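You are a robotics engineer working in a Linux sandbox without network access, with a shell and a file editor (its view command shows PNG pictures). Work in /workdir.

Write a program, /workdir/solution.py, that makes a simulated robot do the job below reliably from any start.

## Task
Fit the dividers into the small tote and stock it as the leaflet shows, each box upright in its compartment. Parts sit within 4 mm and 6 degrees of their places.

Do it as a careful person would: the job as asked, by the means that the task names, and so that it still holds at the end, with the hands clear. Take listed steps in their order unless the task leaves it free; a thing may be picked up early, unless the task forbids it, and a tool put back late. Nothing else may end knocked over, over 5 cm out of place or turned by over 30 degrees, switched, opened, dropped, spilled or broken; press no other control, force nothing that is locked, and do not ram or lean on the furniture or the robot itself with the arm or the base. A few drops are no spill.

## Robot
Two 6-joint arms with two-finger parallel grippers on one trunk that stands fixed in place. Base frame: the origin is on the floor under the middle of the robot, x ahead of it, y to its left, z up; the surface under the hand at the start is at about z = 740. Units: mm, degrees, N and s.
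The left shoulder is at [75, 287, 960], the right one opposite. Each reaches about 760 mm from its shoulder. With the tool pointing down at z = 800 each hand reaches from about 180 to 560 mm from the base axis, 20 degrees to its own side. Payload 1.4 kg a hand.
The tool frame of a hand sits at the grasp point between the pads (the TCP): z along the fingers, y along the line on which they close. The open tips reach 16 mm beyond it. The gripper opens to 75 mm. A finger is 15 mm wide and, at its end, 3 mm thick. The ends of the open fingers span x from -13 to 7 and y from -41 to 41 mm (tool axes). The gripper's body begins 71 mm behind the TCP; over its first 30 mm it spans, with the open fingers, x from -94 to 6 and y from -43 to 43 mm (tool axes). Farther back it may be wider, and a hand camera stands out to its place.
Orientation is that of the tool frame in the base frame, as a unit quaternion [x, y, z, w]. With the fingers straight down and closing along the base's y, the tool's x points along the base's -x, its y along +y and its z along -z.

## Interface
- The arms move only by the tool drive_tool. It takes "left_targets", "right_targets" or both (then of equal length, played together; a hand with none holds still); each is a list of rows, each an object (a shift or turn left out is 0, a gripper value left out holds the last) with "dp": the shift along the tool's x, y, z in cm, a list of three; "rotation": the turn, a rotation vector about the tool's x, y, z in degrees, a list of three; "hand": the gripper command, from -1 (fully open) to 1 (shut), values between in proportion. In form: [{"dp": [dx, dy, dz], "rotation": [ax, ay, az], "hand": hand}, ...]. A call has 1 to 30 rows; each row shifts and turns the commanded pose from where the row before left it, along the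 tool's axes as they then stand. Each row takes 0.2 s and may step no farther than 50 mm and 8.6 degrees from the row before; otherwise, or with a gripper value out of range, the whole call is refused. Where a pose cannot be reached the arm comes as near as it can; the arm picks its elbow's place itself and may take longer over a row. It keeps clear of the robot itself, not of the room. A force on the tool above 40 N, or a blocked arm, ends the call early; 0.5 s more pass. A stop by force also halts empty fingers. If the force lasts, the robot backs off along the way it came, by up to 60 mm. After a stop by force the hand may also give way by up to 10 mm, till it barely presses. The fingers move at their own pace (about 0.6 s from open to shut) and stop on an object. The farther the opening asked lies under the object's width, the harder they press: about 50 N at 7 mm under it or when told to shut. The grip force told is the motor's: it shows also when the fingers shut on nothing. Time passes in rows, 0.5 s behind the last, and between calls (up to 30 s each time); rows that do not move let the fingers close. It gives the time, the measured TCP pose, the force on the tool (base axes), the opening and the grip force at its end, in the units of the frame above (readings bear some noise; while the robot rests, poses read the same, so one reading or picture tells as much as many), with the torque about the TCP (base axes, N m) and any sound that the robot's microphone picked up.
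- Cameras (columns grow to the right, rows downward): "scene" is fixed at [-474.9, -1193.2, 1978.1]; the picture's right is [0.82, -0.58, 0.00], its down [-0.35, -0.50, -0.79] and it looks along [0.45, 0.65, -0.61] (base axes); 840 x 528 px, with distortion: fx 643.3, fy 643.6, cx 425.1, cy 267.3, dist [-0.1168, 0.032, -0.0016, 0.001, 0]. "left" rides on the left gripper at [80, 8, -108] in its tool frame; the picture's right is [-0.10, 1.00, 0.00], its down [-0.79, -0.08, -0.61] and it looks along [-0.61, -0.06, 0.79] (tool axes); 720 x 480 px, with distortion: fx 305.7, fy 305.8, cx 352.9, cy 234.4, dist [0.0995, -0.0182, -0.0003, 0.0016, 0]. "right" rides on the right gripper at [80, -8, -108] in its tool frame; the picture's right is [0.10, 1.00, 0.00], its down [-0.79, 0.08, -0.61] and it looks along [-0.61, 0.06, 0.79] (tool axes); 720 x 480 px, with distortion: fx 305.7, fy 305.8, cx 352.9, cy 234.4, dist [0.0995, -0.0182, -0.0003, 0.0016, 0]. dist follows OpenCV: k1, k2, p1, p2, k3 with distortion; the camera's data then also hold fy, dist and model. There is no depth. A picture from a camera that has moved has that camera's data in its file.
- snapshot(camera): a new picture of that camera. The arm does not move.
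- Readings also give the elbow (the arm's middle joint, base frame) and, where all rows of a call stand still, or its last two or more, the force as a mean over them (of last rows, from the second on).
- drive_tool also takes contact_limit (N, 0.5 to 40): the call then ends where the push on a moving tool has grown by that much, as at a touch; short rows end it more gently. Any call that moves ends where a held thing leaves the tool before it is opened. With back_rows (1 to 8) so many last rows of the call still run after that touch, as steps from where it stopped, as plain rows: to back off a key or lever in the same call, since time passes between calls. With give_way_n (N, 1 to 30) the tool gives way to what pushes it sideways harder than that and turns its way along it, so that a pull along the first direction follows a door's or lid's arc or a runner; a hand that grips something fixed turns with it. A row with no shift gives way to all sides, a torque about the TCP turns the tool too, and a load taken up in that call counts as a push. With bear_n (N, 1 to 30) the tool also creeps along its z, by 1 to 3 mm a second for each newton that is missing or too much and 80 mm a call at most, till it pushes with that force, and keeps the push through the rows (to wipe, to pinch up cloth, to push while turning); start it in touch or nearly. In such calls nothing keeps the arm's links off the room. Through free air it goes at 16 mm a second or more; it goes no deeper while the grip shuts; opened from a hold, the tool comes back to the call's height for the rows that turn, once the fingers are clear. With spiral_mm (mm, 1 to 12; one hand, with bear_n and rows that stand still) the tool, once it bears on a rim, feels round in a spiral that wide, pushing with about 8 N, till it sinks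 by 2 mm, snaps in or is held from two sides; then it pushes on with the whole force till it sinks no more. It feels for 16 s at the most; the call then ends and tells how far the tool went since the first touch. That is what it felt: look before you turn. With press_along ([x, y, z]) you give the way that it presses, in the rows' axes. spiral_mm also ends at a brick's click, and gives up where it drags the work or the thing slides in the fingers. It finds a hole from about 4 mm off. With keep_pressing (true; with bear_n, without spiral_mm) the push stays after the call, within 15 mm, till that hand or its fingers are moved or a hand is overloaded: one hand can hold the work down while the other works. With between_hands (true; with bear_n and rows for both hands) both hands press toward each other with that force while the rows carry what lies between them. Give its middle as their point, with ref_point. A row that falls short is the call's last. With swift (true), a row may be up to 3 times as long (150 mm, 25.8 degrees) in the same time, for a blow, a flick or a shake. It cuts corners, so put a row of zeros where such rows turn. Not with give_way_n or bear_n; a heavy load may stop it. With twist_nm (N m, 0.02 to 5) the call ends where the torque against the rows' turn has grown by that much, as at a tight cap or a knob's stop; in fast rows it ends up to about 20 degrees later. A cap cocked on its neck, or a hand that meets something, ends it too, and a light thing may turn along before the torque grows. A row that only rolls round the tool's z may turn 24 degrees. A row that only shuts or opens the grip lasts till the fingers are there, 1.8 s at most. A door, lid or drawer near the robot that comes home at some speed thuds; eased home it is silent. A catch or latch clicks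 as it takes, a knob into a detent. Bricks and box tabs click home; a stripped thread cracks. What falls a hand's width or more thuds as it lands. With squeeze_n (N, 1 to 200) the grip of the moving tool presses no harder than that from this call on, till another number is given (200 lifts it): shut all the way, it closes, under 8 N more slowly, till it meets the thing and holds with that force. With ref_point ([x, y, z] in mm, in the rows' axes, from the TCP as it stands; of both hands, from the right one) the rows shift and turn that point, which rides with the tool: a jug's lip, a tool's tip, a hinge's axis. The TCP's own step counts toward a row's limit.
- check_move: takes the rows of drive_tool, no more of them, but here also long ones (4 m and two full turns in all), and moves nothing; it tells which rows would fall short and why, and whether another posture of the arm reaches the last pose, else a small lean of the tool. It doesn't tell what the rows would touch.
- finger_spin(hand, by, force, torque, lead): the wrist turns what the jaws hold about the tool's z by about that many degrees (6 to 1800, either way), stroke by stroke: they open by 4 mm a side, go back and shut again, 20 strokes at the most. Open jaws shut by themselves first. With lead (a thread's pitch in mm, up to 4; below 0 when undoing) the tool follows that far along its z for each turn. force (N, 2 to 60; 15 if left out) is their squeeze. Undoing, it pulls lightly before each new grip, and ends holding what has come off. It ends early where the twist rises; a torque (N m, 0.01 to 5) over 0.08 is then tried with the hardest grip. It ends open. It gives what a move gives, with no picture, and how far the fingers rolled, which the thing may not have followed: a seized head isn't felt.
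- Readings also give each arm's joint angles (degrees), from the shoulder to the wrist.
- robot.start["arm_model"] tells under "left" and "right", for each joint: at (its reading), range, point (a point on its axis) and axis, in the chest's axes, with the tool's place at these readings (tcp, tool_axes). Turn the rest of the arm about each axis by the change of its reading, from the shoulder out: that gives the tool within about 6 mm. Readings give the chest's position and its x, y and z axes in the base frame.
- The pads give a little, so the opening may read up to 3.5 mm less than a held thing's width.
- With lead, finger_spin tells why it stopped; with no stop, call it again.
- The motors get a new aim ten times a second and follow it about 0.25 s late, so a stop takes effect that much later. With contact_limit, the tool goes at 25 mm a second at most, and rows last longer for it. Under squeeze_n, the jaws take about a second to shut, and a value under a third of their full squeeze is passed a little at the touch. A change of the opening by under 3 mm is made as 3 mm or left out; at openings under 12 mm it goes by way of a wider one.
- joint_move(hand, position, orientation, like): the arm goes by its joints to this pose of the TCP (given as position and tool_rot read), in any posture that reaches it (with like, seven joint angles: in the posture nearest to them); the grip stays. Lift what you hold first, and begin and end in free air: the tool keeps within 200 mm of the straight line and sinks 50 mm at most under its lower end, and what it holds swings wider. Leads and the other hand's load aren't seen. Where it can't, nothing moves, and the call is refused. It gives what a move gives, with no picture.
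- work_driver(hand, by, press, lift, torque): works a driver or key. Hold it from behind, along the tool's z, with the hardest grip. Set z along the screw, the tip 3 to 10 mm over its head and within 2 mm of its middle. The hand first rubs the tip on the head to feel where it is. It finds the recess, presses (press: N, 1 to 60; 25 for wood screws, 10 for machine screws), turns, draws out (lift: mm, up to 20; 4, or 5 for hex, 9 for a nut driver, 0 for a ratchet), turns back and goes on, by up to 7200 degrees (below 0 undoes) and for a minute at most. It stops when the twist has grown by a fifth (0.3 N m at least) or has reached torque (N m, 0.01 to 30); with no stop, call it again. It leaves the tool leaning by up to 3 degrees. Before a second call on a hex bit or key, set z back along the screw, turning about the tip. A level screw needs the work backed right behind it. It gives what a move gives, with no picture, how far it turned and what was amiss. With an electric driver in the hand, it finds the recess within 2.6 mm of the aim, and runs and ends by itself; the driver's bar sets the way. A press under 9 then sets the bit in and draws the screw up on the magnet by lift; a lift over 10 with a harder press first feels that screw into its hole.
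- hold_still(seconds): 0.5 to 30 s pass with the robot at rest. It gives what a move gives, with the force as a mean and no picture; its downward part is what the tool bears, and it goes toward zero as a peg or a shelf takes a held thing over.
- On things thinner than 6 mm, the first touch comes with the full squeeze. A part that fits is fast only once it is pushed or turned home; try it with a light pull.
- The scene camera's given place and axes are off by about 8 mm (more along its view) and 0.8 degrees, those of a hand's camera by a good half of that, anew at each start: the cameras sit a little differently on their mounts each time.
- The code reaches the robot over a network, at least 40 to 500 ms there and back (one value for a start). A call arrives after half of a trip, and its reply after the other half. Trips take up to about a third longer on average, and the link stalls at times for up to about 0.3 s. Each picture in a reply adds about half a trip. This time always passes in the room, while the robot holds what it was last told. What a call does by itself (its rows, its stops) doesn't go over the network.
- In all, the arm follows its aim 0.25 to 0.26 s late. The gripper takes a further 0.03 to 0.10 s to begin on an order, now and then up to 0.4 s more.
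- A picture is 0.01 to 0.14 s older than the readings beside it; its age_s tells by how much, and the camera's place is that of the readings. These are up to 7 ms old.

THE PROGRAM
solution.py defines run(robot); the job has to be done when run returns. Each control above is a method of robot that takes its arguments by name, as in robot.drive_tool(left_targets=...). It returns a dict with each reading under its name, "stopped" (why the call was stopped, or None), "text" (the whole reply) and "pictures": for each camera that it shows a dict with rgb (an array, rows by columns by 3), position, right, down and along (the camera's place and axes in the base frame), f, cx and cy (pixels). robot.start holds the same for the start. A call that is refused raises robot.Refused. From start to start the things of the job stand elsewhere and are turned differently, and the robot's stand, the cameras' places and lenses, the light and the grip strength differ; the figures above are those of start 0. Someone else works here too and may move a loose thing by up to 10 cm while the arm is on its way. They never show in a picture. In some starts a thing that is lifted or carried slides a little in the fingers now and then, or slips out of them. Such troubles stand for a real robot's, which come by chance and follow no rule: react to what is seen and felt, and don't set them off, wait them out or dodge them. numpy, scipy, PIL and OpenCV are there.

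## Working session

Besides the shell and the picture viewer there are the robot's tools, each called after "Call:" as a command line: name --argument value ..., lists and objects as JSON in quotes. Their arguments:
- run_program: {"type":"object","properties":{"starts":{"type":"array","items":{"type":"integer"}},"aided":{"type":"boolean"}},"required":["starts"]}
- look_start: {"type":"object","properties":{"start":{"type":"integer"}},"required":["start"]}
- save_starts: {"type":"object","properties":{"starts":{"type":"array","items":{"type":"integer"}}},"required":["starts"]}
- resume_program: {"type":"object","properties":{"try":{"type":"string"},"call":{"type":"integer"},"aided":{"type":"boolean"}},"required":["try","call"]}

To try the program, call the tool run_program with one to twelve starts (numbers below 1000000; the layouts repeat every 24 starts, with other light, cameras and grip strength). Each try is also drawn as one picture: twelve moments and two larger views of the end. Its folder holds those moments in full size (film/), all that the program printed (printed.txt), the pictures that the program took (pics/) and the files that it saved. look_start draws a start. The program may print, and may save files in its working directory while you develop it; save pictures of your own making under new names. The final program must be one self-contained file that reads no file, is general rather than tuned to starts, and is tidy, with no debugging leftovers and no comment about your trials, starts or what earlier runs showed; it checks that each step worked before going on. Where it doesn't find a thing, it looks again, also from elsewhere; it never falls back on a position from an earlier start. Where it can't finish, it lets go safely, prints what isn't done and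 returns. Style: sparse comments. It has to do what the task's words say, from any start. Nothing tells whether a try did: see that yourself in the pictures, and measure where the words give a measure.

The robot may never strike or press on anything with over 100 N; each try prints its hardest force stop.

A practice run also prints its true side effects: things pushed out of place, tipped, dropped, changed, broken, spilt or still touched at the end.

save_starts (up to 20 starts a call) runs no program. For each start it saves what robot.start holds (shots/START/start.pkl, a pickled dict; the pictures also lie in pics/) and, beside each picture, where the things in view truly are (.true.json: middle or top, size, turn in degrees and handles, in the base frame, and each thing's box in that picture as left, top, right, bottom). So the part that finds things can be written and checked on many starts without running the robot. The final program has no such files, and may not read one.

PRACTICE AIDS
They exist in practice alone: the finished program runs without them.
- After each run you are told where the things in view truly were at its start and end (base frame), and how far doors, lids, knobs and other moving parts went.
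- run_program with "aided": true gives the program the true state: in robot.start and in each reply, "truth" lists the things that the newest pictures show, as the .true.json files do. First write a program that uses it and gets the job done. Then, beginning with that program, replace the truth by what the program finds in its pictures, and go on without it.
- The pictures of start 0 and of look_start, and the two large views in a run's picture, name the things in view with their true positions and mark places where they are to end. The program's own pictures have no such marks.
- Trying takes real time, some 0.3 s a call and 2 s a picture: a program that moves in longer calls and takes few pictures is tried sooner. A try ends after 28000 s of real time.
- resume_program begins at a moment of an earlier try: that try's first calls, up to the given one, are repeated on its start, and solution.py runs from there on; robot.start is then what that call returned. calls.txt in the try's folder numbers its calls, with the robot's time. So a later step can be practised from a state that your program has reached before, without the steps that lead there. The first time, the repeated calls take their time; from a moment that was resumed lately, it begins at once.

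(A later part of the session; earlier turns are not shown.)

```bash
cd /workdir && cat mod/e_model.py mod/g_arm.py
```

```text
# ---------------------------------------------------------------- what is known of the arms and the things

ON_TABLE = np.array([1, 1, 0, 0, 0, 1])
DRIFT = 0.15
PLAY = np.array([0.12, 0.04, 0.04, 0.05, 0.05, 0.05])


class Filter:
    """A Kalman filter over slots of six numbers each."""

    def __init__(self, slots):
        self.x, self.P = np.zeros(6 * slots), np.zeros((6 * slots, 6 * slots))
        self.unused = [slice(6 * k, 6 * k + 6) for k in range(slots)]

    def take(self, sigma):
        slot = self.unused.pop()
        self.reset(slot, sigma)
        return slot

    def copy(self):
        return self.x.copy(), self.P.copy()

    def restore(self, copy):
        self.x[:], self.P[:] = copy

    def scale(self, slot, factor):
        self.x[slot] *= factor
        self.P[slot] *= factor
        self.P[:, slot] *= factor

    def loosen(self, slot, sigma):
        self.P[slot, slot] += np.diag(np.ones(6) * np.square(sigma))

    def reset(self, slot, sigma):
        self.scale(slot, 0)
        self.loosen(slot, sigma)


class Body:
    """A frame of uncertain pose, on the table or riding on a parent."""

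    def __init__(self, state, parent, anchor, sigma):
        self.state, self.parent, self.anchor, self.slot = state, parent, anchor, state.take(sigma)

    def local(self):
        return self.anchor @ from_twist(self.state.x[self.slot])

    def pose(self):
        return self.parent.pose() @ self.local() if self.parent else self.local()

    def jacobian(self):
        J = self.parent.jacobian() if self.parent else np.zeros((6, len(self.state.x)))
        J[:, self.slot] += adjoint(self.pose())
        return J

    def attach(self, parent, anchor, sigma):
        self.parent, self.anchor = parent, anchor
        self.state.reset(self.slot, sigma)

    def loosen(self, sigma):
        self.state.loosen(self.slot, sigma)


class Thing(Body):
    IN_SLOTS = (0.7, 0.5, 1.5, 0.6, 0.4, 0.15)

    def __init__(self, state, kind, parent, anchor, sigma, fallen=False):
        super().__init__(state, parent, anchor, sigma)
        self.kind, self.fallen, self.shape = kind, fallen, (FALLEN if fallen else SHAPES)[kind]
        self.misses, self.top_proof, self.redness = 0, np.inf, 0

    @property
    def name(self):
        return self.kind + (" box" if self.kind in BOXES else " divider")

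    @property
    def held(self):
        return isinstance(self.parent, Limb)

    @property
    def rides(self):
        return isinstance(self.parent, Thing)

    @property
    def seated(self):
        return self.kind in DIVIDERS and self.rides

    @property
    def aloft(self):
        return self.corners()[:, 2].min() > TABLE + 70

    def leeway(self, slide, spin, other=0.0):
        """Sigmas for sliding and spinning on the pads or the table, and for all other ways."""
        across = np.arange(3) == (np.argmax(abs(self.anchor[1, :3])) if self.held else 2)
        free = np.concatenate([~across, across]) | (self.fallen and not self.held)
        return np.where(free, np.repeat([slide, spin], 3), other)

    def freedom(self):
        """How far it may have shifted unseen, the likeliest case first."""
        if self.held:
            return [self.leeway(4, 5, 0.3), self.leeway(10, 20, 1)]
        if self.seated:
            return [self.IN_SLOTS]
        if self.kind == "tote":
            return [self.leeway(5, 3), self.leeway(45, 10)]
        if self.kind in DIVIDERS and not self.fallen:
            return [(20, 5, 0, 0, 0, 4), self.leeway(13, 8)]
        return [self.leeway(5, 4), self.leeway(13, 8)][:1 if self.parent else 2]

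    def corners(self):
        return apply(self.pose(), self.shape.half * CORNERS)

    def solids(self, T=None):
        T = self.pose() if T is None else T
        return [(T @ local, half) for local, half in self.shape.solids]


def ball_row(link, a, b, radius):
    count = 1 + int(np.ceil(norm(np.subtract(b, a)) / radius))
    return [(link, *p, radius) for p in np.linspace(a, b, count)]


class Limb:
    """An arm's true pose as a function of its joint readings, and its camera."""

    def __init__(self, state, side, start):
        self.state, self.side, self.sign = state, side, 1 if side == "right" else -1
        self.offsets, self.drift, self.flex = (state.take(s) for s in ((1.5, 2, 2, 3, 3, 3), DRIFT, 0.3))
        self.stand = Body(state, None, shift(60, -300 * self.sign, 960), (6, 6, 5, 0.8, 1.2, 1.2))
        self.q = self.joints_read(start)
        self.opening = start[side + "_opening"]
        picture = start["pictures"][side]
        self.lens = Lens(picture)
        self.camera = Body(state, self, inverse(forward(self.sign, self.q)) @ self.camera_read(picture),
                           (6, 6, 8, 0.7, 0.7, 0.7))
        self.fingers, self.finger_fits = Thing(state, "fingers", self, np.eye(4), (0.4, 0.3, 0.4, 0.2, 0.2, 0.2)), 0
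        self.table_tints = []
        self.held, self.view, self.lettering = None, None, None
        lens_y = -8 * self.sign
        rows = ball_row(1, (0, 0, 0), (0, 0, 264), 48) + ball_row(2, (-30, 0, 30), (-60, 0, 245), 44)
        rows += ball_row(3, (0, 0, 20), (0, 0, 74), 36) + ball_row(3, (-70, 0, 74), (0, 0, 74), 36)
        rows += ball_row(6, (-44, 0, -160), (-44, 0, -100), 32)
        for x in (-80, -55, -30, -6):
            rows += ball_row(6, (x, -34, -79), (x, 34, -79), 17)
        rows += ball_row(6, (0, lens_y, -122), (66, lens_y, -122), 8) + [(6, 88, lens_y, -121, 21)]
        self.links, self.balls = np.array(rows)[:, 0].astype(int), np.array(rows)[:, 1:]

    def joints_read(self, reply):
        """The joint readings, refined by the finer reading of the tool's pose."""
        q = np.delete(reply[self.side + "_joint angles"], 2)
        tool = pose(reply[self.side + "_position"], Rotation.from_quat(reply[self.side + "_tool_rot"]).as_matrix())
        T = forward(self.sign, q)
        J = adjoint(inverse(T)) @ joint_twists(self.sign, link_frames(self.sign, q))
        weights = np.repeat([0.1, 0.06], 3) ** -2.0
        return q + np.linalg.solve(J.T * weights @ J + np.eye(6) / 0.05 ** 2,
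                                   J.T * weights @ to_twist(inverse(T) @ tool))

    @staticmethod
    def camera_read(picture):
        axes = np.column_stack([picture["right"], picture["down"], picture["along"]])
        return pose(picture["position"], Rotation.from_matrix(axes).as_matrix())

    def moved_to(self, q):
        change = abs(q - self.q)
        kept = np.exp(-norm(change) / 40)
        self.state.scale(self.drift, kept)
        self.state.loosen(self.drift, np.hypot(DRIFT * np.sqrt(1 - kept ** 2), PLAY * np.minimum(change / 0.3, 1)))
        self.q = q

    def doubt(self, degrees):
        self.state.loosen(self.drift, degrees)
        self.state.loosen(self.offsets, degrees / 2)

    def errors(self, q):
        x = self.state.x
        return x[self.offsets] + x[self.drift] + x[self.flex] * gravity_torques(self.sign, q)

    def footing(self):
        return self.stand.pose() @ inverse(self.stand.anchor)

    def frames(self, q):
        """The true frames of the links and, last, of the tool."""
        return with_tool(self.footing() @ link_frames(self.sign, q + self.errors(q)))

    def pose(self, q=None):
        return self.frames(self.q if q is None else q)[..., 6, :, :]

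    def jacobian(self):
        J = self.stand.jacobian()
        J[:, self.offsets] = J[:, self.drift] = joint_twists(self.sign, self.frames(self.q)[:6])
        J[:, self.flex] = J[:, self.offsets] * gravity_torques(self.sign, self.q)
        return J

    def joints_for(self, T):
        """The readings at which the tool truly has this pose; NaN out of reach."""
        true = solve_joints(self.sign, inverse(self.footing()) @ T)
        return true - self.errors(true - self.state.x[self.offsets])

    def ball_centres(self, frames):
        return apply(frames[..., self.links, :, :], self.balls[:, None, :3])[..., 0, :]

    def outline(self, camera):
        """Convex point sets that make up the arm, for masking it in a picture of that camera."""
        frames = inverse(camera.pose()) @ self.frames(self.q)
        parts = [apply(frames[6], finger_points(self.opening, side)) for side in (-1, 1)]
        parts.append(apply(frames[6], grid(np.linspace(-94, 10, 4), np.linspace(-48, 48, 5), (-64, -90))))
        shell = grid(*[(-1, 0, 1)] * 3)
        shell /= np.maximum(norm(shell), 1)[:, None]
        return parts + [centre + radius * shell
                        for link, centre, radius in zip(self.links, self.ball_centres(frames), self.balls[:, 3])
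                        if camera is not self.camera or link < 3]


# ---------------------------------------------------------------- moving

DITHER = np.outer([*np.linspace(2.4, 0.7, 20) * (-1) ** np.arange(20), 0], FRICTION * [1, 1, -1, 1, 1, 1])
CRUISE = 868
PARKED = np.array([-35, -12, 105, 70, 90, 0.0])


def way_out(T):
    """The direction in which open fingers come and go: upward along their pads, or else straight back."""
    straight = (abs(T[..., 2, 1:2]) > 0.5) | (T[..., 2, 3:] > CRUISE)
    return np.where(straight, -T[..., :3, 2], unit(Z - T[..., 2, 1:2] * T[..., :3, 1]))


class Mishap(Exception):
    """A step did not go as planned; the job takes stock and goes on."""


class Arm(Limb):
    def __init__(self, robot, state, side):
        super().__init__(state, side, robot.start)
        self.robot, self.grip_force, self.partner, self.sees = robot, 0, None, set()
        self.aim, self.bias, self.rows_since_sync = self.q, np.zeros(6), np.inf

    def read(self, reply):
        for arm in (self, self.partner):
            arm.moved_to(arm.joints_read(reply))
            arm.opening, arm.grip_force = reply[arm.side + "_opening"], reply[arm.side + "_finger_force"]

    def send(self, rows, **options):
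        for k in range(0, len(rows), 30):
            reply = self.robot.drive_tool(**{self.side + "_targets": rows[k:k + 30]}, **options)
            self.read(reply)
            trouble = reply["stopped"] or next((key for key in reply if "out of reach" in key), None)
            if trouble:
                self.aim, self.bias, self.rows_since_sync = self.q, np.zeros(6), np.inf
                raise Mishap(f"{self.side} arm: {trouble}")
        self.rows_since_sync += len(rows)

    def resync(self):
        """Makes the commanded pose known: rows only add to it, and their errors add up."""
        T = forward(self.sign, self.aim)
        try:
            self.read(self.robot.joint_move(hand=self.side, position=T[:3, 3].tolist(),
                                            orientation=Rotation.from_matrix(T[:3, :3]).as_quat().tolist(),
                                            like=np.insert(self.aim, 2, 0).tolist()))
            self.rows_since_sync = 0
        except self.robot.Refused:
            note("REFUSED resync")
            pass

    def drive(self, waypoints, speed=40, **options):
        """Goes through joint waypoints, in rows of at most speed mm."""
        if self.rows_since_sync == np.inf:
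            self.resync()
        path = [self.aim]
        for q in waypoints:
            way = forward(self.sign, np.linspace(path[-1], q, 9))
            steps = to_twist(inverse(way[:-1]) @ way[1:])
            count = 8 * max(norm(steps[:, :3]).max() / speed, norm(steps[:, 3:]).max() / min(speed / 5, 8))
            path += list(np.linspace(path[-1], q, 1 + max(1, int(np.ceil(count))))[1:])
        poses = forward(self.sign, np.array(path))
        self.aim = path[-1]
        self.send([{"dp": (step[:3] / 10).tolist(), "rotation": step[3:].tolist()}
                   for step in to_twist(inverse(poses[:-1]) @ poses[1:])], **options)

    def set_opening(self, opening, **options):
        self.send([{"hand": float(np.clip(1 - opening / 37.5, -1, 1))}, {}], **options)

    def reach(self, T):
        q = self.joints_for(T)
        if np.min(joint_margin(q)) < -0.5:
            raise Mishap(f"out of the {self.side} arm's reach")
        return q

    def raised(self, T, height, direction=Z):
        """The pose off T by that height, or as far as the arm reaches."""
        rises = pose(np.outer(np.linspace(0, height, 25), direction)) @ T
        return rises[np.cumprod(joint_margin(self.joints_for(rises[1:])) > 2).sum()]

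    def glide(self, T, speed=15, dither=DITHER, free=True, **options):
        """Goes in a straight line, leading each joint by its friction, and comes to rest there."""
        start = self.pose()
        twist = to_twist(inverse(start) @ T)
        count = int(np.ceil(max(norm(twist[:3]) / speed, norm(twist[3:]) * 5 / speed, 1)))
        line = np.vstack([self.q, self.reach(start @ from_twist(np.arange(1, count + 1)[:, None] / count * twist))])
        lead = FRICTION * np.clip(np.diff(line, axis=0) / 0.2, -1, 1) * 0.8
        self.drive([*(line[1:] + lead + self.bias), *(line[-1] + self.bias + dither)], **options)
        if len(dither) and free:
            self.learn(line[-1])

    def settle(self, T, free=True):
        """Shakes the joints free of their friction at a pose nearby."""
        q = self.reach(T)
        self.drive(q + self.bias + DITHER)
        if free:
            self.learn(q)

    def learn(self, q):
        """Takes a miss in free air into the bias; less of what mere friction may explain."""
        def limited(change, most):
            twist = to_twist(inverse(forward(self.sign, q)) @ forward(self.sign, q + change))
            return change * most / max(norm(twist[:3]), 6 * norm(twist[3:]), most)

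        miss = limited(q - self.q, 18)
        self.bias = limited(self.bias + 0.9 * miss - 0.45 * np.clip(miss, -0.4 * FRICTION, 0.4 * FRICTION), 35)

    def lift(self, height, direction=Z, speed=15):
        self.glide(self.raised(self.pose(), height, direction), speed, DITHER[:0])

    def withdraw(self):
        """Takes the open fingers away from what stands between them."""
        self.bias, direction = np.zeros(6), way_out(self.pose())
        self.lift(26, direction, 8)
        self.lift(max(CRUISE - self.pose()[2, 3], 35), direction)

    def clearance(self, q, solids, opening=None, load=None, between=(), other=None):
        """The room in mm around the arm at each row of joints; the fingers may touch the solids between them."""
        q, opening = np.atleast_2d(q), self.opening if opening is None else opening
        slight = np.concatenate([finger_points(opening, side) for side in (-1, 1)] + ([] if load is None else [load]), -2)
        true, read = self.frames(q), with_tool(link_frames(self.sign, q))
        centres, points = self.ball_centres(true), apply(true[:, 6], slight)
        radii, hand = self.balls[:, 3] + np.where(self.links < 3, 10, 4), self.links > 2
        rooms = [np.minimum(gap(centres, [*solids, *between]), centres[..., 2] - TABLE) - radii,
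                 np.minimum(gap(points, solids, 35), points[..., 2] - TABLE),
                 gap(self.ball_centres(read)[:, hand], TRUNK) - radii[hand] + 10,
                 gap(apply(read[:, 6], slight), TRUNK, 35)]
        if other is not None:
            rooms.append((norm(centres[:, :, None] - other[:, :3]) - other[:, 3]).min(2) - radii - 15)
            rooms.append((norm(points[:, ::3, None] - other[:, :3]) - other[:, 3]).min(2) - 15)
        return np.hstack(rooms).min(1)

    def load(self):
        return apply(self.held.local(), thinned(SHAPES[self.held.kind].edges[:, 0], 90)) if self.held else None

    def bulk(self, q=None, loaded=True):
        """Balls (x, y, z, radius) that take in the arm and, with the smallest radius, its fingers and load."""
        frames = self.frames(self.q if q is None else q)
        slight = np.vstack([finger_points(self.opening, side)[::4] for side in (-1, 1)]
                           + ([self.load()[::2]] if self.held and loaded else []))
        return np.vstack([np.column_stack([self.ball_centres(frames), self.balls[:, 3]]),
                          np.column_stack([apply(frames[6], slight), np.full(len(slight), 4)])])

    def route(self, goal, solids, other):
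        """Joint waypoints that keep the arm and its load clear on the way to the goal, or None."""
        def room(q):
            return self.clearance(q, solids, load=self.load(), other=other)

        ends = np.array([self.q, goal])
        tools, rooms = self.pose(ends), room(ends)

        def free(a, b):
            way = np.linspace(a, b, 2 + int(abs(b - a).max() / 3))
            off = norm(self.pose(way)[:, None, :3, 3] - tools[:, :3, 3])
            return (room(way) >= np.minimum((rooms - 3 + 0.15 * off).min(1), 22)).all()

        if free(self.q, goal):
            return [goal]
        inward = (self.stand.anchor[:3, 3] - tools[:, :3, 3]) * [1, 1, 0]
        for attempt in [*range(200)] * 2:
            raised = pose(inward * RNG.uniform(-0.002 * attempt, min(0.02 * attempt, 0.5), (2, 1))
                          + Z * RNG.uniform(20, 60 + 2 * attempt, (2, 1)))
            vias = self.joints_for(raised @ tools) + RNG.normal(size=(2, 6)) * max(attempt - 30, 0) / 8
            vias = np.clip(vias, LOW + 4, HIGH - 4)
            if joint_margin(vias).min() > 3 and free(self.q, vias[0]) and free(vias[1], goal):
                middle = vias.mean(0) + (PARKED - vias.mean(0)) * [0, 1, 1, 0, 0, 0] * RNG.uniform(0.2, 1)
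                if free(*vias):
                    return [*vias, goal]
                if free(vias[0], middle) and free(middle, vias[1]):
                    return [vias[0], middle, vias[1], goal]
        return None
```

```bash
cd /workdir && cat mod/h_job.py mod/i_plan.py mod/z_debug.py
```

```text
# ---------------------------------------------------------------- going places and looking

def slab(top):
    """The space over the whole table up to that height."""
    return shift(520, 0, TABLE), np.array([400, 800, top - TABLE])


class Cell:
    def __init__(self, robot):
        self.robot, state = robot, Filter(46)
        self.arms = [Arm(robot, state, side) for side in ("right", "left")]
        self.arms[0].partner, self.arms[1].partner = self.arms[::-1]
        self.world = World(state, self.arms)

    def obstacles(self, but=()):
        solids = self.world.solids(but=[*but, *(arm.held for arm in self.arms)])
        solids += [stand for kind, stand in self.world.stands.items() if kind not in but]
        if not self.world.surveyed:
            solids.append(slab(870))
        if not self.world.of_kind("leaflet"):
            solids.append((shift(800, 0, TABLE), np.array([200, 380, 280])))
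        return solids

    def travel(self, arm, goal):
        """Goes to these joints, if it can above all that someone may have moved unseen."""
        solids, other = self.obstacles(), arm.partner.bulk()
        high = arm.clearance([arm.q, goal], [slab(828)], load=arm.load()).min() > 0
        way = high and arm.route(goal, [*solids, slab(828)], other) or arm.route(goal, solids, other)
        if not way:
            raise Mishap(f"no free way for the {arm.side} arm")
        arm.bias, arm.sees = arm.bias * 0.5, set()
        arm.drive(way, 28 if arm.held else 42)
        if arm.rows_since_sync > 200:
            arm.resync()

    def park(self, arm):
        if abs(arm.aim - PARKED).max() > 1:
            self.travel(arm, PARKED)

    def look(self, arm):
        """Takes a picture, and returns the things that it shows where they are thought to be."""
        shares = self.world.see(arm, self.robot.snapshot(camera=arm.side)["pictures"][arm.side])
        arm.sees = {thing for thing, share in shares.items() if share > 0.6 - 0.05 * thing.held}
        return arm.sees

    def find(self, arm, thing):
        """Looks for a thing where it should be; if it is not seen, again with less trust in it and in the arm."""
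        for slack in (0.3, 0.8, 0):
            if thing in self.look(arm):
                return True
            arm.doubt(slack)
            if thing in self.world.things:
                thing.loosen(thing.leeway(6 * slack, 6 * slack))
        return False

    def in_view(self, thing):
        return any(thing in arm.sees for arm in self.arms)

    def viewpoint(self, arm, targets, worth, ranges, other=None, count=3000):
        """Joints from which the camera has the best view; worth(eyes, visible) rates each candidate."""
        azimuth, slant = RNG.uniform(-180, 180, count), RNG.uniform(5, 60, count)
        aims = targets[RNG.integers(len(targets), size=(count, 3))]
        aims = np.where(RNG.random((count, 1)) < 0.5, aims.mean(1), aims[:, 0])
        cameras = (pose(aims) @ turn(Z, azimuth) @ turn(X, 180 + slant) @ shift(z=-RNG.uniform(*ranges, count))
                   @ turn(Z, RNG.normal(0, 20, count)) @ turn(X, -RNG.uniform(15, 30, count)))
        joints = arm.joints_for(cameras @ inverse(arm.camera.local()))
        reached = joint_margin(joints) > 8
        joints, cameras = joints[reached], cameras[reached]
        other = arm.partner.bulk() if other is None else other
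        eyes = cameras[:, :3, 3]
        visible = arm.lens.locate(apply(inverse(cameras), targets), arm.lens.cover(arm.outline(arm.camera)[:3], 14, rim=16))[1]
        visible &= ~hidden(eyes, targets, self.world.solids(but=[limb.held for limb in self.arms]))
        sight = targets - eyes[:, None]
        for *centre, radius in other[other[:, 3] > 4]:
            along = np.clip((sight * (centre - eyes[:, None])).sum(-1) / (sight ** 2).sum(-1), 0, 1)
            visible &= norm(eyes[:, None] + along[..., None] * sight - centre) > radius + 5
        rating = worth(eyes, visible) * (1 - abs(joints - arm.q).max(1) / 900)
        order = np.argsort(-rating)
        for best in (order[k:k + 25] for k in range(0, len(order), 25)):
            roomy = arm.clearance(joints[best], self.obstacles(), load=arm.load(), other=other) > 25
            if roomy.any():
                return joints[best[roomy][0]], rating[best[roomy][0]], visible[best[roomy][0]]
        return arm.q, 0, np.zeros(len(targets), bool)

    def inspect(self, points, arms=None, ranges=(170, 400)):
        """Looks at these points, all in one picture if it can, with the arm that sees them best."""
        def worth(eyes, visible):
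            return visible.mean(1) ** 4 * (1 - norm(eyes - points.mean(0)) / 1200)

        options = [(*self.viewpoint(arm, points, worth, ranges), arm) for arm in arms or self.arms]
        q, _, _, arm = max(options, key=lambda option: option[1])
        self.travel(arm, q)
        return self.look(arm)

    def inspect_tote(self, arm):
        return self.inspect(apply(self.world.tote.pose(), CORNERS[1::2] * [105, 155, 60]), [arm], (220, 400))

    def survey(self):
        """Looks over the table until everything has been seen."""
        spots = grid(range(180, 830, 45), range(-680, 580, 45), [830])
        unseen = np.ones(len(spots))

        def in_range(eyes):
            return norm(spots - eyes[:, None]) < np.minimum(500, 1.7 * (eyes[:, 2:] - 830))

        for turn_number in range(30):
            arm = self.arms[turn_number // 4 % 2]
            if len(self.world.album) >= 10:
                self.world.calibrate()
            searching = self.world.calibrated
            if searching and not self.world.missing():
                break
            self.park(arm.partner)
            leads = [lead for lead in self.world.leads if lead[0] in self.world.missing()]
            if searching and turn_number % 2 == 0 and leads:
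                kind, T = leads[-1 - turn_number // 2 % len(leads)]
                self.inspect(apply(T, 1.15 * SHAPES[kind].top), ranges=(220, 450))
                continue

            def worth(eyes, visible):
                return (visible * in_range(eyes)) @ unseen

            q, _, visible = self.viewpoint(arm, spots, worth, (260, 420))
            self.travel(arm, q)
            self.look(arm)
            unseen[visible & in_range(arm.camera.pose()[None, :3, 3])[0]] *= 0.3
        self.world.close_survey()


# ---------------------------------------------------------------- planning

Move = collections.namedtuple("Move", "cost arm thing grasp goal handover", defaults=[False])
NO_MOVE = Move(np.inf, None, None, None, None)
EASY, HARD = 15, 40


def cheapest(moves):
    return min([NO_MOVE, *moves], key=lambda move: move.cost)


def grasps_from_above(pitches, alongs, levels, scale):
    """Tool poses whose fingertips reach down to the levels, and what speaks against each."""
    pitch, along, level = grid(pitches, alongs, levels).T
    tip = 15 * np.cos(np.radians(pitch)) + 6 * abs(np.sin(np.radians(pitch)))
    return shift(along, 0, level + tip) @ pointing(0, pitch), (along / scale) ** 2 + (pitch / 20) ** 2


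def grasps_of(kind, any_side=False):
    """Tool poses in a thing's frame, and what speaks against each."""
    half = SHAPES[kind].half
    if kind in BOXES:
        grasps, costs = grasps_from_above((-20, -10, 0, 10, 20, 30, 37, 44, 51, 58, 65, 71), (0, -6, -12, -17), [half[2] - 22], 6)
        more, extra = grasps_from_above(range(-90, 91, 9), [0], (-8, 6), 6)
        extra = 3 + extra / 10
    else:
        alongs = np.arange(24 - half[0], half[0] - 22, 7)
        grasps, costs = grasps_from_above((-40, -30, -20, -10, 0, 10, 20, 30, 37, 44, 51, 58), alongs, [half[2] - 22], 28)
        more, extra = grasps_from_above(range(-20, 41, 10), alongs[::2], (-3, -8), 28)
        more, extra = turn(X, 90) @ more, 12 + 2 * extra
    if not any_side:
        return grasps, costs
    grasps, costs = np.concatenate([grasps, more]), np.concatenate([costs, extra])
    return np.concatenate([grasps, turn(X, 180) @ grasps]), np.tile(costs, 2)


def crowding(grasps):
    """What speaks against a grasp of a divider if the other hand is to take it by the middle."""
    hand = apply(grasps, np.array([(0, 0, 0), (-94, 0, -60), (90, 0, -120)]))[..., 0]
    return (np.maximum(45 - (hand * np.sign(hand[..., :1])).min(-1), 0) / 14) ** 2


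def openings_for(kind, grasp):
    """How far the fingers may open beside a thing, the widest first."""
    width = 2 * abs(grasp[..., :3, 1]) @ SHAPES[kind].half
    return np.minimum(width[..., None] + (23, 18, 14, 10), 75)


class Planner(Cell):
    def __init__(self, robot):
        super().__init__(robot)
        self.setbacks, self.errand, self.first_stands = [], None, {}

    def place_of(self, slot):
        return self.world.tote.pose() @ slot[1]

    def occupant(self, slot):
        """The thing that stands in a slot, well or not."""
        for thing in self.world.of_kind(slot[0]):
            twist = misfit(thing.kind, thing.pose(), self.place_of(slot))
            if not thing.held and norm(twist[:3]) < 20 and norm(twist[3:]) < 25:
                return thing
        return None

    def loose(self):
        placed = [self.occupant(slot) for slot in SLOTS]
        return [thing for thing in self.world.things if thing not in placed and thing.kind in (*BOXES, *DIVIDERS)]

    def strain(self, arm, thing, T, grasps, rise, but=(), least=1, askew=0):
        """What it costs to have the thing at T in each grasp and each of its like turns; infinite where it cannot be."""
        tools = T @ turn(Z, askew) @ turns_of(thing.kind) @ grasps[:, None]
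        rises = pose(way_out(tools)[:, :, None] * np.array([[0], [45], [rise]]))
        joints = arm.joints_for(rises @ tools[:, :, None])
        margin = joint_margin(joints).min(-1)
        able = margin > least + 2
        cost = np.where(able, np.maximum(12 - margin, 0) / 2, np.inf)
        cost += 8 * hidden((rises @ tools[:, :, None] @ arm.camera.local())[..., :3, 3], T[None, :3, 3], []).any((-2, -1))
        if self.world.over_tote(T[:3, 3]):  # an outstretched arm is unsteady
            cost[able] += (np.maximum(62 - joints[able][..., 2].min(-1), 0) / (11 if thing.kind in BOXES else 7)) ** 2
        if able.any():
            openings = openings_for(thing.kind, inverse(T) @ tools[able])[:, -1].repeat(2)
            room = arm.clearance(joints[able][:, :2].reshape(-1, 6), self.obstacles(but=[thing, *but]),
                                 openings, between=thing.solids(T)).reshape(-1, 2).min(1)
            cost[able] += np.where(room > least, np.maximum(7 - room, 0), np.inf)
        for limb, tool in self.setbacks:
            if limb is arm:
                off = inverse(tool) @ tools
                cost += 12 * np.exp(-(norm(off[..., :3, 3]) / 30) ** 2 - 12 * (3 - np.trace(off[..., :3, :3], 0, -2, -1)))
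        return cost

    def best_move(self, thing, goal, memo, start=None, but=(), rise=88):
        """The cheapest way to bring a thing to a goal in one hold, as if the things in but were not there.

        Without a goal, it is the best hold for a handover. A box that cannot be taken squarely is taken askew.
        """
        start = thing.pose() if start is None else start
        any_side = thing.fallen and (start[2, 2] < 0.95 or goal is None or goal[2, 2] < 0.95)
        grasps, costs = grasps_of(thing.kind, any_side)

        def strain(arm, T, height, least=1, askew=0):
            key = (arm, thing, T.tobytes(), height, askew, any_side, *but)
            if key not in memo:
                memo[key] = self.strain(arm, thing, T, grasps, height, but, least, askew)
            return memo[key]

        best = Move(np.inf, None, thing, None, goal)
        for askew, arm in itertools.product((0, -18, 18) if thing.kind in BOXES and not any_side else [0], self.arms):
            if best.cost < abs(askew) * 2:
                break
            picks = strain(arm, start, 45, -3 if thing.fallen and thing.kind in DIVIDERS else 1, askew)
            total = picks.min(1) + abs(askew) + costs * (1 + abs(askew) / 30)
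            if total.min() < best.cost:
                total += crowding(grasps) - 0.6 * costs if goal is None else strain(arm, goal, rise).min(1)
                k = np.argmin(total)
                if total[k] < best.cost:
                    grasp = turn(Z, askew) @ turns_of(thing.kind)[np.argmin(picks[k])] @ grasps[k]
                    best = Move(total[k], arm, thing, grasp, goal)
        return best

    def best_way(self, thing, goal, memo, start=None, but=()):
        """The best move to a goal; that of a divider may go by way of the other hand."""
        move = self.best_move(thing, goal, memo, start, but)
        if thing.kind in DIVIDERS and move.cost > 22:
            pick = self.best_move(thing, None, memo, start, but)
            if pick.cost + 22 < move.cost:
                return pick._replace(cost=pick.cost + 22, goal=goal, handover=True)
        return move

    def free_spots(self, box, near, away=None, lying=False):
        """Poses on the table with room around them for a box, the handiest first."""
        spots = grid(range(200, 581, 15), range(-560, 501, 15), [TABLE + 10])
        spots = spots[self.world.on_ground(spots, 20 + 20 * lying)]
        room = gap(spots, self.obstacles(but=[box]))
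        free = (room > 52 + 18 * lying) & ~self.world.over_tote(spots) & (away is None or norm(spots[:, :2] - away) > 230)
        spots, room = spots[free], room[free]
        spots = spots[np.argsort(norm(spots[:, :2] - near) - 3 * room + RNG.uniform(0, 120, len(spots)))][:60]
        return (shift(spots[:, 0], spots[:, 1], TABLE + box.shape.half[0 if lying else 2])
                @ turn(Z, RNG.uniform(-180, 180, len(spots))) @ turn(Y, 90 * lying))

    def relay(self, box, goal, stops, memo):
        """The first of two moves that bring a box to its goal by way of one of the stops."""
        found = []
        for stop in stops:
            first = self.best_move(box, stop, memo)
            cost = first.cost + 9 + (self.best_move(box, goal, memo, stop).cost if first.arm else 0)
            found += [first._replace(cost=cost)] * int(cost < np.inf)
            if len(found) > 5:
                break
        return cheapest(found)

    def detour(self, box, goal, memo):
        """The first move of a way over the table; a lying box may have to be turned before it can be stood up."""
        near = (goal + box.pose())[:2, 3] * [0.3, 0.5]
        stops = self.free_spots(box, near)
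        best = self.relay(box, goal, stops, memo)
        for stop in stops[:8 * box.fallen]:
            best = best if best.arm else self.relay(box, stop, self.free_spots(box, near, lying=True)[:30], memo)
        return best

    def unblock(self, thing, goal, memo):
        """A move that takes away the box that hinders a thing most."""
        def cost(but):
            return self.best_way(thing, None if thing.fallen else goal, memo, but=but).cost

        spot, found = thing.pose()[:2, 3], []
        for box in self.loose():
            if box.kind in BOXES and box is not thing and min(norm(box.pose()[:2, 3] - [spot, goal[:2, 3]])) < 220:
                if cost([box]) + 6 < cost([]):
                    away = cheapest(self.best_move(box, stop, memo)
                                    for stop in self.free_spots(box, box.pose()[:2, 3], spot)[:12])
                    found.append(away._replace(cost=away.cost + cost([box]) + 6 + HARD * thing.fallen))
        return cheapest(found)

    def assign(self, slots, memo):
        """A direct move for each of the slots; what has fallen is not left out."""
        moves = []
        for kind in dict.fromkeys(kind for kind, _ in slots):
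            goals = [self.place_of(slot) for slot in slots if slot[0] == kind]
            things = [thing for thing in self.loose() if thing.kind == kind]
            table = [[self.best_way(thing, goal, memo) for thing in things] for goal in goals]
            moves += min(([row[k] for row, k in zip(table, order)]
                          for order in itertools.permutations(range(len(things)), min(len(goals), len(things)))),
                         key=lambda chosen: sum(min(move.cost, HARD) - 2 * HARD * move.thing.fallen for move in chosen))
        return moves

    def plan(self, slots):
        """The next move: for what has fallen, or else for the slot that is hardest to fill."""
        memo = {}
        for move in sorted(self.assign(slots, memo), key=lambda move: (not move.thing.fallen, -move.cost)):
            if move.cost > EASY:
                move = cheapest([move, self.unblock(move.thing, move.goal, memo),
                                 self.detour(move.thing, move.goal, memo) if move.thing.kind in BOXES else NO_MOVE])
            if move.arm:
                return move
        return NO_MOVE

    def plan_drag(self, kind, slots):
        """A small move of a stand, by one of its dividers, that brings them all within easy reach; else NO_MOVE."""
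        dividers = [thing for thing in self.world.of_kind(kind) if not thing.parent and not thing.fallen]
        (place, half), memo, others = self.world.stands[kind], {}, self.obstacles(but=[kind, *dividers])
        first = nearest_turn(kind, place, self.first_stands.setdefault(kind, place))
        points = np.vstack([apply(place, grid(*[np.linspace(-1, 1, 9)] * 2, [1]) * half)]
                           + [apply(divider.pose(), divider.shape.edges[::3, 0]) for divider in dividers])

        def cost_after(D, divider):
            return min(self.best_way(divider, self.place_of(slot), memo, D @ divider.pose(), dividers).cost for slot in slots)

        dividers.sort(key=lambda divider: -cost_after(np.eye(4), divider))
        best = NO_MOVE._replace(cost=min(cost_after(np.eye(4), dividers[0]), 99) - 10 if dividers else 0)
        for _ in range(100 * (best.cost > 5)):
            twist = np.array([*turn(Z, RNG.uniform(0, 360))[:3, 0] * RNG.uniform(10, 38), 0, 0, RNG.uniform(-22, 22)])
            way = place @ from_twist(np.linspace(0.2, 1, 5)[:, None] * twist) @ inverse(place)
            total = to_twist(inverse(first) @ way[-1] @ place)
            if norm(total[:3]) > 40 or abs(total[5]) > 24 or gap(apply(way, points), others).min() < min(8, gap(points, others).min()):
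                continue
            cost = 0
            for divider in dividers:
                if cost < best.cost:
                    cost = max(cost, cost_after(way[-1], divider) + norm(twist) / 20)
            for divider in dividers * int(cost < best.cost):
                move = self.best_move(divider, way[-1] @ divider.pose(), memo, but=dividers, rise=45)
                if cost + move.cost / 5 < best.cost:
                    best = move._replace(cost=cost + move.cost / 5)
        return best if best.arm else NO_MOVE

    def plan_handover(self, giver, goal):
        """The joints at which one arm offers its divider, and the grasp in which the other takes it."""
        divider, taker, solids, count = giver.held, giver.partner, self.obstacles(), 4000
        grasps, costs = grasps_of(divider.kind)
        costs = np.minimum(costs + self.strain(taker, divider, goal, grasps, 88).min(1),
                           HARD + 0.4 * costs + crowding(grasps))
        grasps = (turns_of(divider.kind) @ grasps[np.argsort(costs), None]).reshape(-1, 4, 4)
        back = shift(z=(0, -65))
        tools = (pose(RNG.uniform((240, -140, 900), (460, 140, 1050), (count, 3)))
                 @ pointing(RNG.uniform(-180, 180, count), RNG.uniform(0, 100, count)) @ turn(Z, RNG.uniform(-120, 120, count)))
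        offers = giver.joints_for(tools[:, None] @ back)
        margins = joint_margin(offers).min(1)
        offered, offers, margins = tools[margins > 12] @ divider.local(), offers[margins > 12], margins[margins > 12]
        for grasp in grasps:
            takes = taker.joints_for((offered @ grasp)[:, None] @ back)
            margin = np.minimum(margins, joint_margin(takes).min(1)) * ((offered @ grasp)[:, 2, 3] > CRUISE + 25)
            for k in np.argsort(-1 * (margin > 12) * (np.minimum(margin, 25) + 10 * offered[:, 2, 2]))[:3]:
                if (margin[k] > 12
                        and taker.clearance(takes[k], solids, 26, between=divider.solids(offered[k]),
                                            other=giver.bulk(offers[k, 0], loaded=False)).min() > 8
                        and giver.clearance(offers[k], solids, 75, other=taker.bulk(takes[k, 0])).min() > 0
                        and giver.clearance(offers[k, 0], [*solids, slab(828)], load=giver.load())[0] > 10):
                    return offers[k, 0], grasp
        raise Mishap(f"no way is found to hand the {divider.name} over")


# ---------------------------------------------------------------- development only
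import time as _time, pickle as _pickle, traceback as _tb, os as _os
np.set_printoptions(precision=2, suppress=True, linewidth=220)
_NAMES = {'small tote': 'tote', 'long divider': 'long', 'short divider': 'short', 'candle bulb box': 'blue', 'gauze box': 'pink', 'loose tea box': 'red', 'hand cream box': 'orange', 'ear plug box': 'purple', 'small battery box': 'green'}
_D = dict(n=0, t0=_time.time(), calls=[], job=None, truth=None, sim=0)


def note(*a):
    with open('log.txt', 'a') as f:
        print(f"[{_D['n']:3d}]", *[round(float(x), 2) if isinstance(x, (float, np.floating)) else x for x in a], file=f)


def _overlay(world, arm, view, ag):
    im = np.clip(view.rgb, 0, 255).astype(np.uint8)
    cs, _ = cv2.findContours(view.covered.astype(np.uint8), cv2.RETR_LIST, cv2.CHAIN_APPROX_NONE); cv2.drawContours(im, cs, -1, (255, 0, 255), 1)
    for t, e in world.in_sight(arm, view, world.things).items():
        T = inverse(arm.camera.pose()) @ t.pose(); uv = view.lens.pixels(apply(T, e[:, 0])); o = view.edge_offsets(T, e, 2)[0]
        for p, k in zip(uv, o): cv2.circle(im, tuple((p * 16).round().astype(int)), 12, (0, 255, 0) if abs(k) < .9 else (255, 0, 0), -1, cv2.LINE_AA, 4)
        cv2.putText(im, f"{t.kind[:3]}{ag.get(t, -1):.2f}", tuple(uv.mean(0).astype(int)), 0, .4, (255, 255, 0))
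    return im


_see = World.see


def _see_logged(self, arm, picture):
    self.notes = []
    t = _time.time()
    ag = _see(self, arm, picture)
    _D['n'] += 1
    note('  see', arm.side[0], round(_time.time() - t, 1), ' '.join(f'{k.kind[:3]}{"*" if k.parent in self.arms else ""}{v:.2f}' for k, v in ag.items()))
    for k in self.notes:
        if k[-1] is not False and k[-1] is not np.False_ and k[0] != 'shade' or k[0] == 'review': note('       ', *k)
    if _os.path.exists('log.txt'):
        cv2.imwrite(f"v{_D['n']:03d}.jpg", _overlay(self, arm, self.view, ag)[..., ::-1], [1, 88])
    return ag


World.see = _see_logged


def _body(x):
    return _pickle.dumps(x, 3)[2:-1]


class _Recorder:
    def __init__(self, robot):
        self.robot, self.start, self.Refused = robot, robot.start, robot.Refused

    def __getattr__(self, name):
        def call(**k):
            r = getattr(self.robot, name)(**k)
            _D['calls'].append(name)
            _D['file'].write(_body((name, k, r)) + b'a')
            _D['sim'] = r.get('time', _D['sim'])
            if r.get('stopped'): note('STOPPED', r['stopped'])
            snd = [l for l in r.get('text', '').split('\n') if 'sound' in l.lower() or 'hear' in l.lower()]
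            if snd: note('SOUND', snd)
            return r
        return call


_run = run
_init = Job.__init__


def _init2(self, robot):
    _D['job'] = self
    _init(self, robot)


Job.__init__ = _init2


def _report():
    if not _D["job"].world.of_kind("tote"): return
    job = _D['job']
    for t in job.world.things:
        if t.parent is job.world.tote: note('FINAL', t.kind, to_twist(t.local()))
    note('FINAL tote', to_twist(job.world.tote.pose()))


def run(robot):
    cv2.setNumThreads(1)
    _D['file'] = open('log.pkl', 'wb')
    _D['file'].write(b'\x80\x03}' + _body('start') + _body(robot.start) + b's' + _body('calls') + b']')
    try:
        _run(_Recorder(robot))
        _report()
    except Exception:
        note(_tb.format_exc())
        print(_tb.format_exc()[-500:])
    finally:
        print('pictures', _D['n'], 'calls', len(_D['calls']), 'sim', _D['sim'], 'real', round(_time.time() - _D['t0']))
        _D['file'].write(b's.')
        _D['file'].close()
        import resource
        note('MEMORY', resource.getrusage(0).ru_maxrss // 1024, 'cpu', round(_time.process_time()))
```

```bash
cd /workdir && cat tmp/lg.sh; for s in 15 0 3 4; do echo "=== $s"; grep -n "TESTDROP" runs/026_start$s/log.txt; grep -c . runs/026_start$s/log.txt; cat runs/026_start$s/printed.txt | cut -c1-200; done
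```

```text
#!/bin/bash
# lg.sh run from to
awk -v a=${2:-0} -v b=${3:-9999} '{n=substr($0,2,3)+0; if(substr($0,1,1)!="[" || (n>=a&&n<=b)) print}' /workdir/runs/$1/log.txt | cut -c1-${W:-190}
=== 15
51:[ 14] TESTDROP long hoist [258.61 -60.7  879.9 ]
231
TESTDROP long hoist
test drop
the long divider is not where it was
the long divider is not where it was
the long divider is not where it was
the long divider is not where it was
the long divider is not where it was
the long divider is not seen at its place
the long divider is not where it was
Not in place: long, long, short, short, short, blue, blue, pink, red, orange, purple, red, orange, purple, green, green
pictures 62 calls 152 sim 433.1 real 973
=== 0
68:[ 20] TESTDROP long over [484.55 -41.24 870.06]
552
TESTDROP long over
test drop
not found: long
the long divider is not where it was
the long divider is not in the grip
the fingers do not get round the long divider
the long divider is not seen at its place
not found: long
the long divider is not where it was
Not in place: long, long, short, short, short, blue, blue, pink, red, orange, purple, red, orange, purple, green, green
pictures 175 calls 456 sim 1541.7 real 1762
=== 3
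168:[ 65] TESTDROP short over [ 488.5  -109.87  876.63]
379
TESTDROP short over
test drop
the short divider is not where it was
the short divider is not in the grip
the short divider is not where it was
the short divider is not where it was
the short divider is not seen at its place
the short divider is not seen at its place
the short divider is not where it was
Not in place: short, short, short, blue, blue, pink, red, orange, purple, red, orange, purple, green, green
pictures 127 calls 290 sim 840.3 real 1347
=== 4
162:[ 79] TESTDROP short hoist [421.93 369.07 879.9 ]
383
TESTDROP short hoist
test drop
the fingers do not get round the short divider
the short divider is not where it was
the short divider is not seen at its place
the short divider is not where it was
the short divider is not in the grip
the short divider is not where it was
the short divider is not in the grip
Not in place: short, short, short, blue, blue, pink, red, orange, purple, red, orange, purple, green, green
pictures 123 calls 295 sim 893.9 real 1356
```

```bash
cd /workdir && grep -v "  see\|review\| top " runs/026_start15/log.txt | cut -c1-220 | sed -n 1,90p
```

```text
[  1]         new purple [ 368. -453.  783.] 0.91 0.83 83.0 True
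[  1]         new green [ 236. -448.  782.] 0.97 0.94 81.0 True
[  1]         new green [ 292. -539.  782.] 0.87 0.76 84.0 True
[  1]         new red [ 245. -257.  786.] 0.85 0.74 86.0 True
[  1]         new tote [439. -22. 775.] 0.99 0.98 73.0 True
[  1]         SHADE pink [ 246. -257.  786.] -3.48
[  2]         new purple [ 443. -299.  783.] 1.0 1.0 79.0 True
[  2]         new blue [283. 200. 788.] 0.79 0.65 94.0 True
[  2]         new orange [ 622. -364.  784.] 0.93 0.79 45.0 True
[  2]         new long [258. -63. 776.] 0.93 0.92 196.0 True
[  2]         new short [372. 314. 776.] 0.83 0.63 144.0 True
[  3]         new orange [ 529. -227.  784.] 0.8 0.65 68.0 True
[  3]         new red [ 336. -348.  786.] 0.9 0.83 88.0 True
[  3]         new leaflet [787. -97. 868.] 1.0 1.0 117.0 True
[  4]         new red [682. 254. 786.] 0.97 0.95 70.0 True
[  4]         new short [463. 301. 776.] 0.88 0.5 107.0 True
[  5]         new blue [ 652. -483.  788.] 0.89 0.81 97.0 True
[  6]         new long [210. -65. 776.] 0.9 0.67 148.0 True
[  7]         new short [423. 303. 776.] 0.74 0.6 120.0 True
[  8]         locate 0.4 [np.True_, np.False_, np.True_]
[ 10] CALIBRATED [1209, 1275, 1189, 1218]
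[ 10] MOVE long right 1.78 [  17.     -0.     24.15 -177.27    0.     31.26] [259.53 -59.46 776.     0.    -0.   -84.88] [467.03 -16.35 773.97] False
[ 13] steer 0.79 [ 1.08  1.42 -0.34 -0.29  0.28 -0.11]
[ 13] grip 2.0
[ 14] hold 2.0 [-17.8   -0.17  25.12  -0.09 161.05   0.24] False
[ 14] TESTDROP long hoist [258.61 -60.7  879.9 ]
[ 14] SOUND ['heard: thud']
[ 14] RETRY test drop
[ 14] MISHAP test drop
[ 15]         new long [301. -78. 812.] 0.91 0.64 113.0 True
[ 20] MOVE long right 34.26 [  74.     13.15   -0.    -20.53 -116.4   116.4 ] [299.78 -60.17 804.38  60.47  54.59  80.94] [467.14 -16.76 773.97] True
[ 22] MISHAP the long divider is not where it was
[ 23] MOVE long left 16.35 [  38.     -0.     22.1  -162.47    0.     77.49] [297.88 -59.99 811.74  57.83  52.43  83.11] [467.17 -16.64 773.95] False
[ 26] MISHAP the long divider is not where it was
[ 27] MOVE long right 34.26 [  74.     13.15   -0.    -20.53 -116.4   116.4 ] [293.22 -60.38 810.87  59.92  46.12  73.58] [467.26 -16.66 773.93] True
[ 29] MISHAP the long divider is not where it was
[ 30] MOVE long left 11.92 [  38.     -0.     22.1  -162.47    0.     77.49] [289.8  -47.55 832.87  58.92  52.86  82.52] [467.27 -16.8  773.95] False
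[ 33] MISHAP the long divider is not where it was
[ 34] MOVE long left 15.76 [  45.     -0.     21.04 -157.43    0.     87.27] [277.13 -44.74 837.79  54.43  39.62  74.63] [467.59 -16.92 773.96] False
[ 37] MISHAP the long divider is not where it was
[ 38] MOVE long left 35.23 [ 66.    12.35   0.    85.99 -31.3  -31.3 ] [275.46 -43.93 830.12  61.74  44.13  71.4 ] [467.52 -16.9  773.96] True
[ 41] MISHAP the long divider is not seen at its place
[ 42]         new long [303. -65. 788.] 0.9 0.64 104.0 True
[ 42]         new long [303. -62. 791.] 0.89 0.5 106.0 True
[ 44]         new long [307. -69. 757.] 0.8 0.62 108.0 True
[ 44]         new long [307. -69. 757.] 0.93 0.9 109.0 True
[ 47]         new long [302. -60. 752.] 0.89 0.72 129.0 True
[ 47]         new long [302. -60. 748.] 0.93 0.81 112.0 True
[ 47]         new long [303. -60. 748.] 0.98 0.92 125.0 True
[ 57]         new long [302. -47. 807.] 0.82 0.5 135.0 True
[ 61] MOVE long right 35.23 [ 66.    12.35   0.    85.99 -31.3  -31.3 ] [310.02 -76.55 789.3   56.5  -67.4  -61.97] [467.42 -17.   773.97] True
[ 62] MISHAP the long divider is not where it was
[ 62] FINAL tote [434.6  -17.11 775.     0.02   0.07   0.12]
[ 62] MEMORY 329 cpu 274
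```

```bash
cd /workdir && cat tmp/mm.py; cd runs/026_start15 && python ../../tmp/mm.py /workdir/tmp/m.png 3 0.66 v015.jpg v016.jpg v017.jpg v018.jpg v019.jpg v020.jpg v021.jpg v022.jpg v023.jpg; cd /workdir; W=170 tmp/lg.sh 026_start15 15 24
```

```text
import sys,cv2,numpy as np
out=sys.argv[1]; cols=int(sys.argv[2]); sc=float(sys.argv[3])
ims=[]
for f in sys.argv[4:]:
    im=cv2.imread(f); im=cv2.resize(im,(int(720*sc),int(480*sc)),interpolation=cv2.INTER_CUBIC if sc>1 else cv2.INTER_AREA)
    cv2.putText(im,f.split('/')[-1][:-4],(5,20),0,.6,(0,255,255),1); ims.append(im)
while len(ims)%cols: ims.append(np.zeros_like(ims[0]))
cv2.imwrite(out,np.vstack([np.hstack(ims[i:i+cols]) for i in range(0,len(ims),cols)]))
[ 15]   see r 4.6 tot1.00 sho0.91 sho0.91 lon0.91 sho0.92 blu0.85 lon1.00
[ 15]         new long [301. -78. 812.] 0.91 0.64 113.0 True
[ 15]         top long 3 12
[ 16]   see r 5.7 tot1.00 sho0.95 sho0.82 lon0.79 pin0.97 sho0.92 blu0.93 lon0.26
[ 16]         review long 0.26 0.16 174 0.26 0.16 [ 0. -0. -0.  0.  0. -0.] False False
[ 16]         review long 0.26 0.16 174 0.26 0.16 [ 0. -0. -0.  0.  0. -0.] False False
[ 17]   see r 2.8 tot1.00 gre0.84 lon0.95 pin0.85 red0.77 blu0.85 lon0.81
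[ 17]         review long 0.21 0.06 182 0.81 0.69 [15.6 -5.5  0.5  4.6 -0.7  0.9] True True
[ 17]         top long 5 17
[ 18]   see r 2.9 tot1.00 gre0.91 lon0.96 pin0.81 red0.93 blu0.77 lon0.77
[ 18]         review long 0.51 0.28 167 0.77 0.61 [ 1.9 -1.6 -4.6  0.1  0.3  1. ] True True
[ 18]         top long 5 17
[ 19]   see r 3.8 tot1.00 sho0.92 sho0.82 gre0.98 lon1.00 pin0.96 sho0.86 red0.79 blu0.91 lon0.29
[ 19]         review long 0.29 0.27 183 0.29 0.27 [ 0. -0. -0.  0.  0.  0.] False False
[ 19]         review long 0.29 0.27 183 0.29 0.27 [ 0. -0. -0.  0.  0.  0.] False False
[ 20]   see r 4.9 tot1.00 gre0.96 lon1.00 pin0.97 red0.78 blu0.82 lon0.16
[ 20]         review long 0.16 0.08 196 0.16 0.08 [ 0. -0. -0.  0.  0.  0.] False False
[ 20]         review long 0.16 0.08 196 0.8 0.5 [ -0.2 -43.4 -13.6  27.9   0.   -7. ] False False
[ 20] MOVE long right 34.26 [  74.     13.15   -0.    -20.53 -116.4   116.4 ] [299.78 -60.17 804.38  60.47  54.59  80.94] [467.14 -16.76 773.97] True
[ 21]   see r 3.3 tot0.92 lon0.78 red0.88 blu0.75 lon0.32
[ 21]         review long 0.32 0.08 102 0.86 0.17 [-1.4 11.1  0.  -3.9  0.8 -1.7] False False
[ 21]         review long 0.32 0.08 102 0.87 0.17 [ 4.1 11.9 -0.2 -6.2  0.8 -1.9] False False
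[ 22]   see r 3.1 tot0.97 lon0.82 red0.94 blu0.50 lon0.76
[ 22]         review long 0.76 0.17 100 0.84 0.25 [22.4  4.1 -0.1 -4.2  0.  -1.8] False False
[ 22]         review long 0.76 0.17 100 0.85 0.33 [24.1  4.  -0.2 -4.3  0.  -2.4] False False
[ 22]         top long 5 12
[ 22] MISHAP the long divider is not where it was
[ 23]   see r 5.4 tot1.00 sho0.88 sho0.95 lon0.92 pin0.97 sho0.87 blu0.93 lon0.30
[ 23]         review long 0.3 0.15 144 0.88 0.14 [ 14.8 -11.   -0.7   1.7  -1.1  -0.3] False False
[ 23]         review long 0.3 0.15 144 0.89 0.21 [ 20.1 -13.4  -0.8   5.6  -1.   -1.1] False False
[ 23] MOVE long left 16.35 [  38.     -0.     22.1  -162.47    0.     77.49] [297.88 -59.99 811.74  57.83  52.43  83.11] [467.17 -16.64 773.95] False
[ 24]   see l 4.3 tot1.00 pur0.13 gre0.69 lon0.71 pin0.89 red0.97 lon0.12
[ 24]         review long 0.12 0.12 130 0.12 0.12 [ 0.  0. -0. -0.  0.  0.] False False
[ 24]         review long 0.12 0.12 130 0.12 0.12 [ 0.  0. -0. -0.  0.  0.] False False
```

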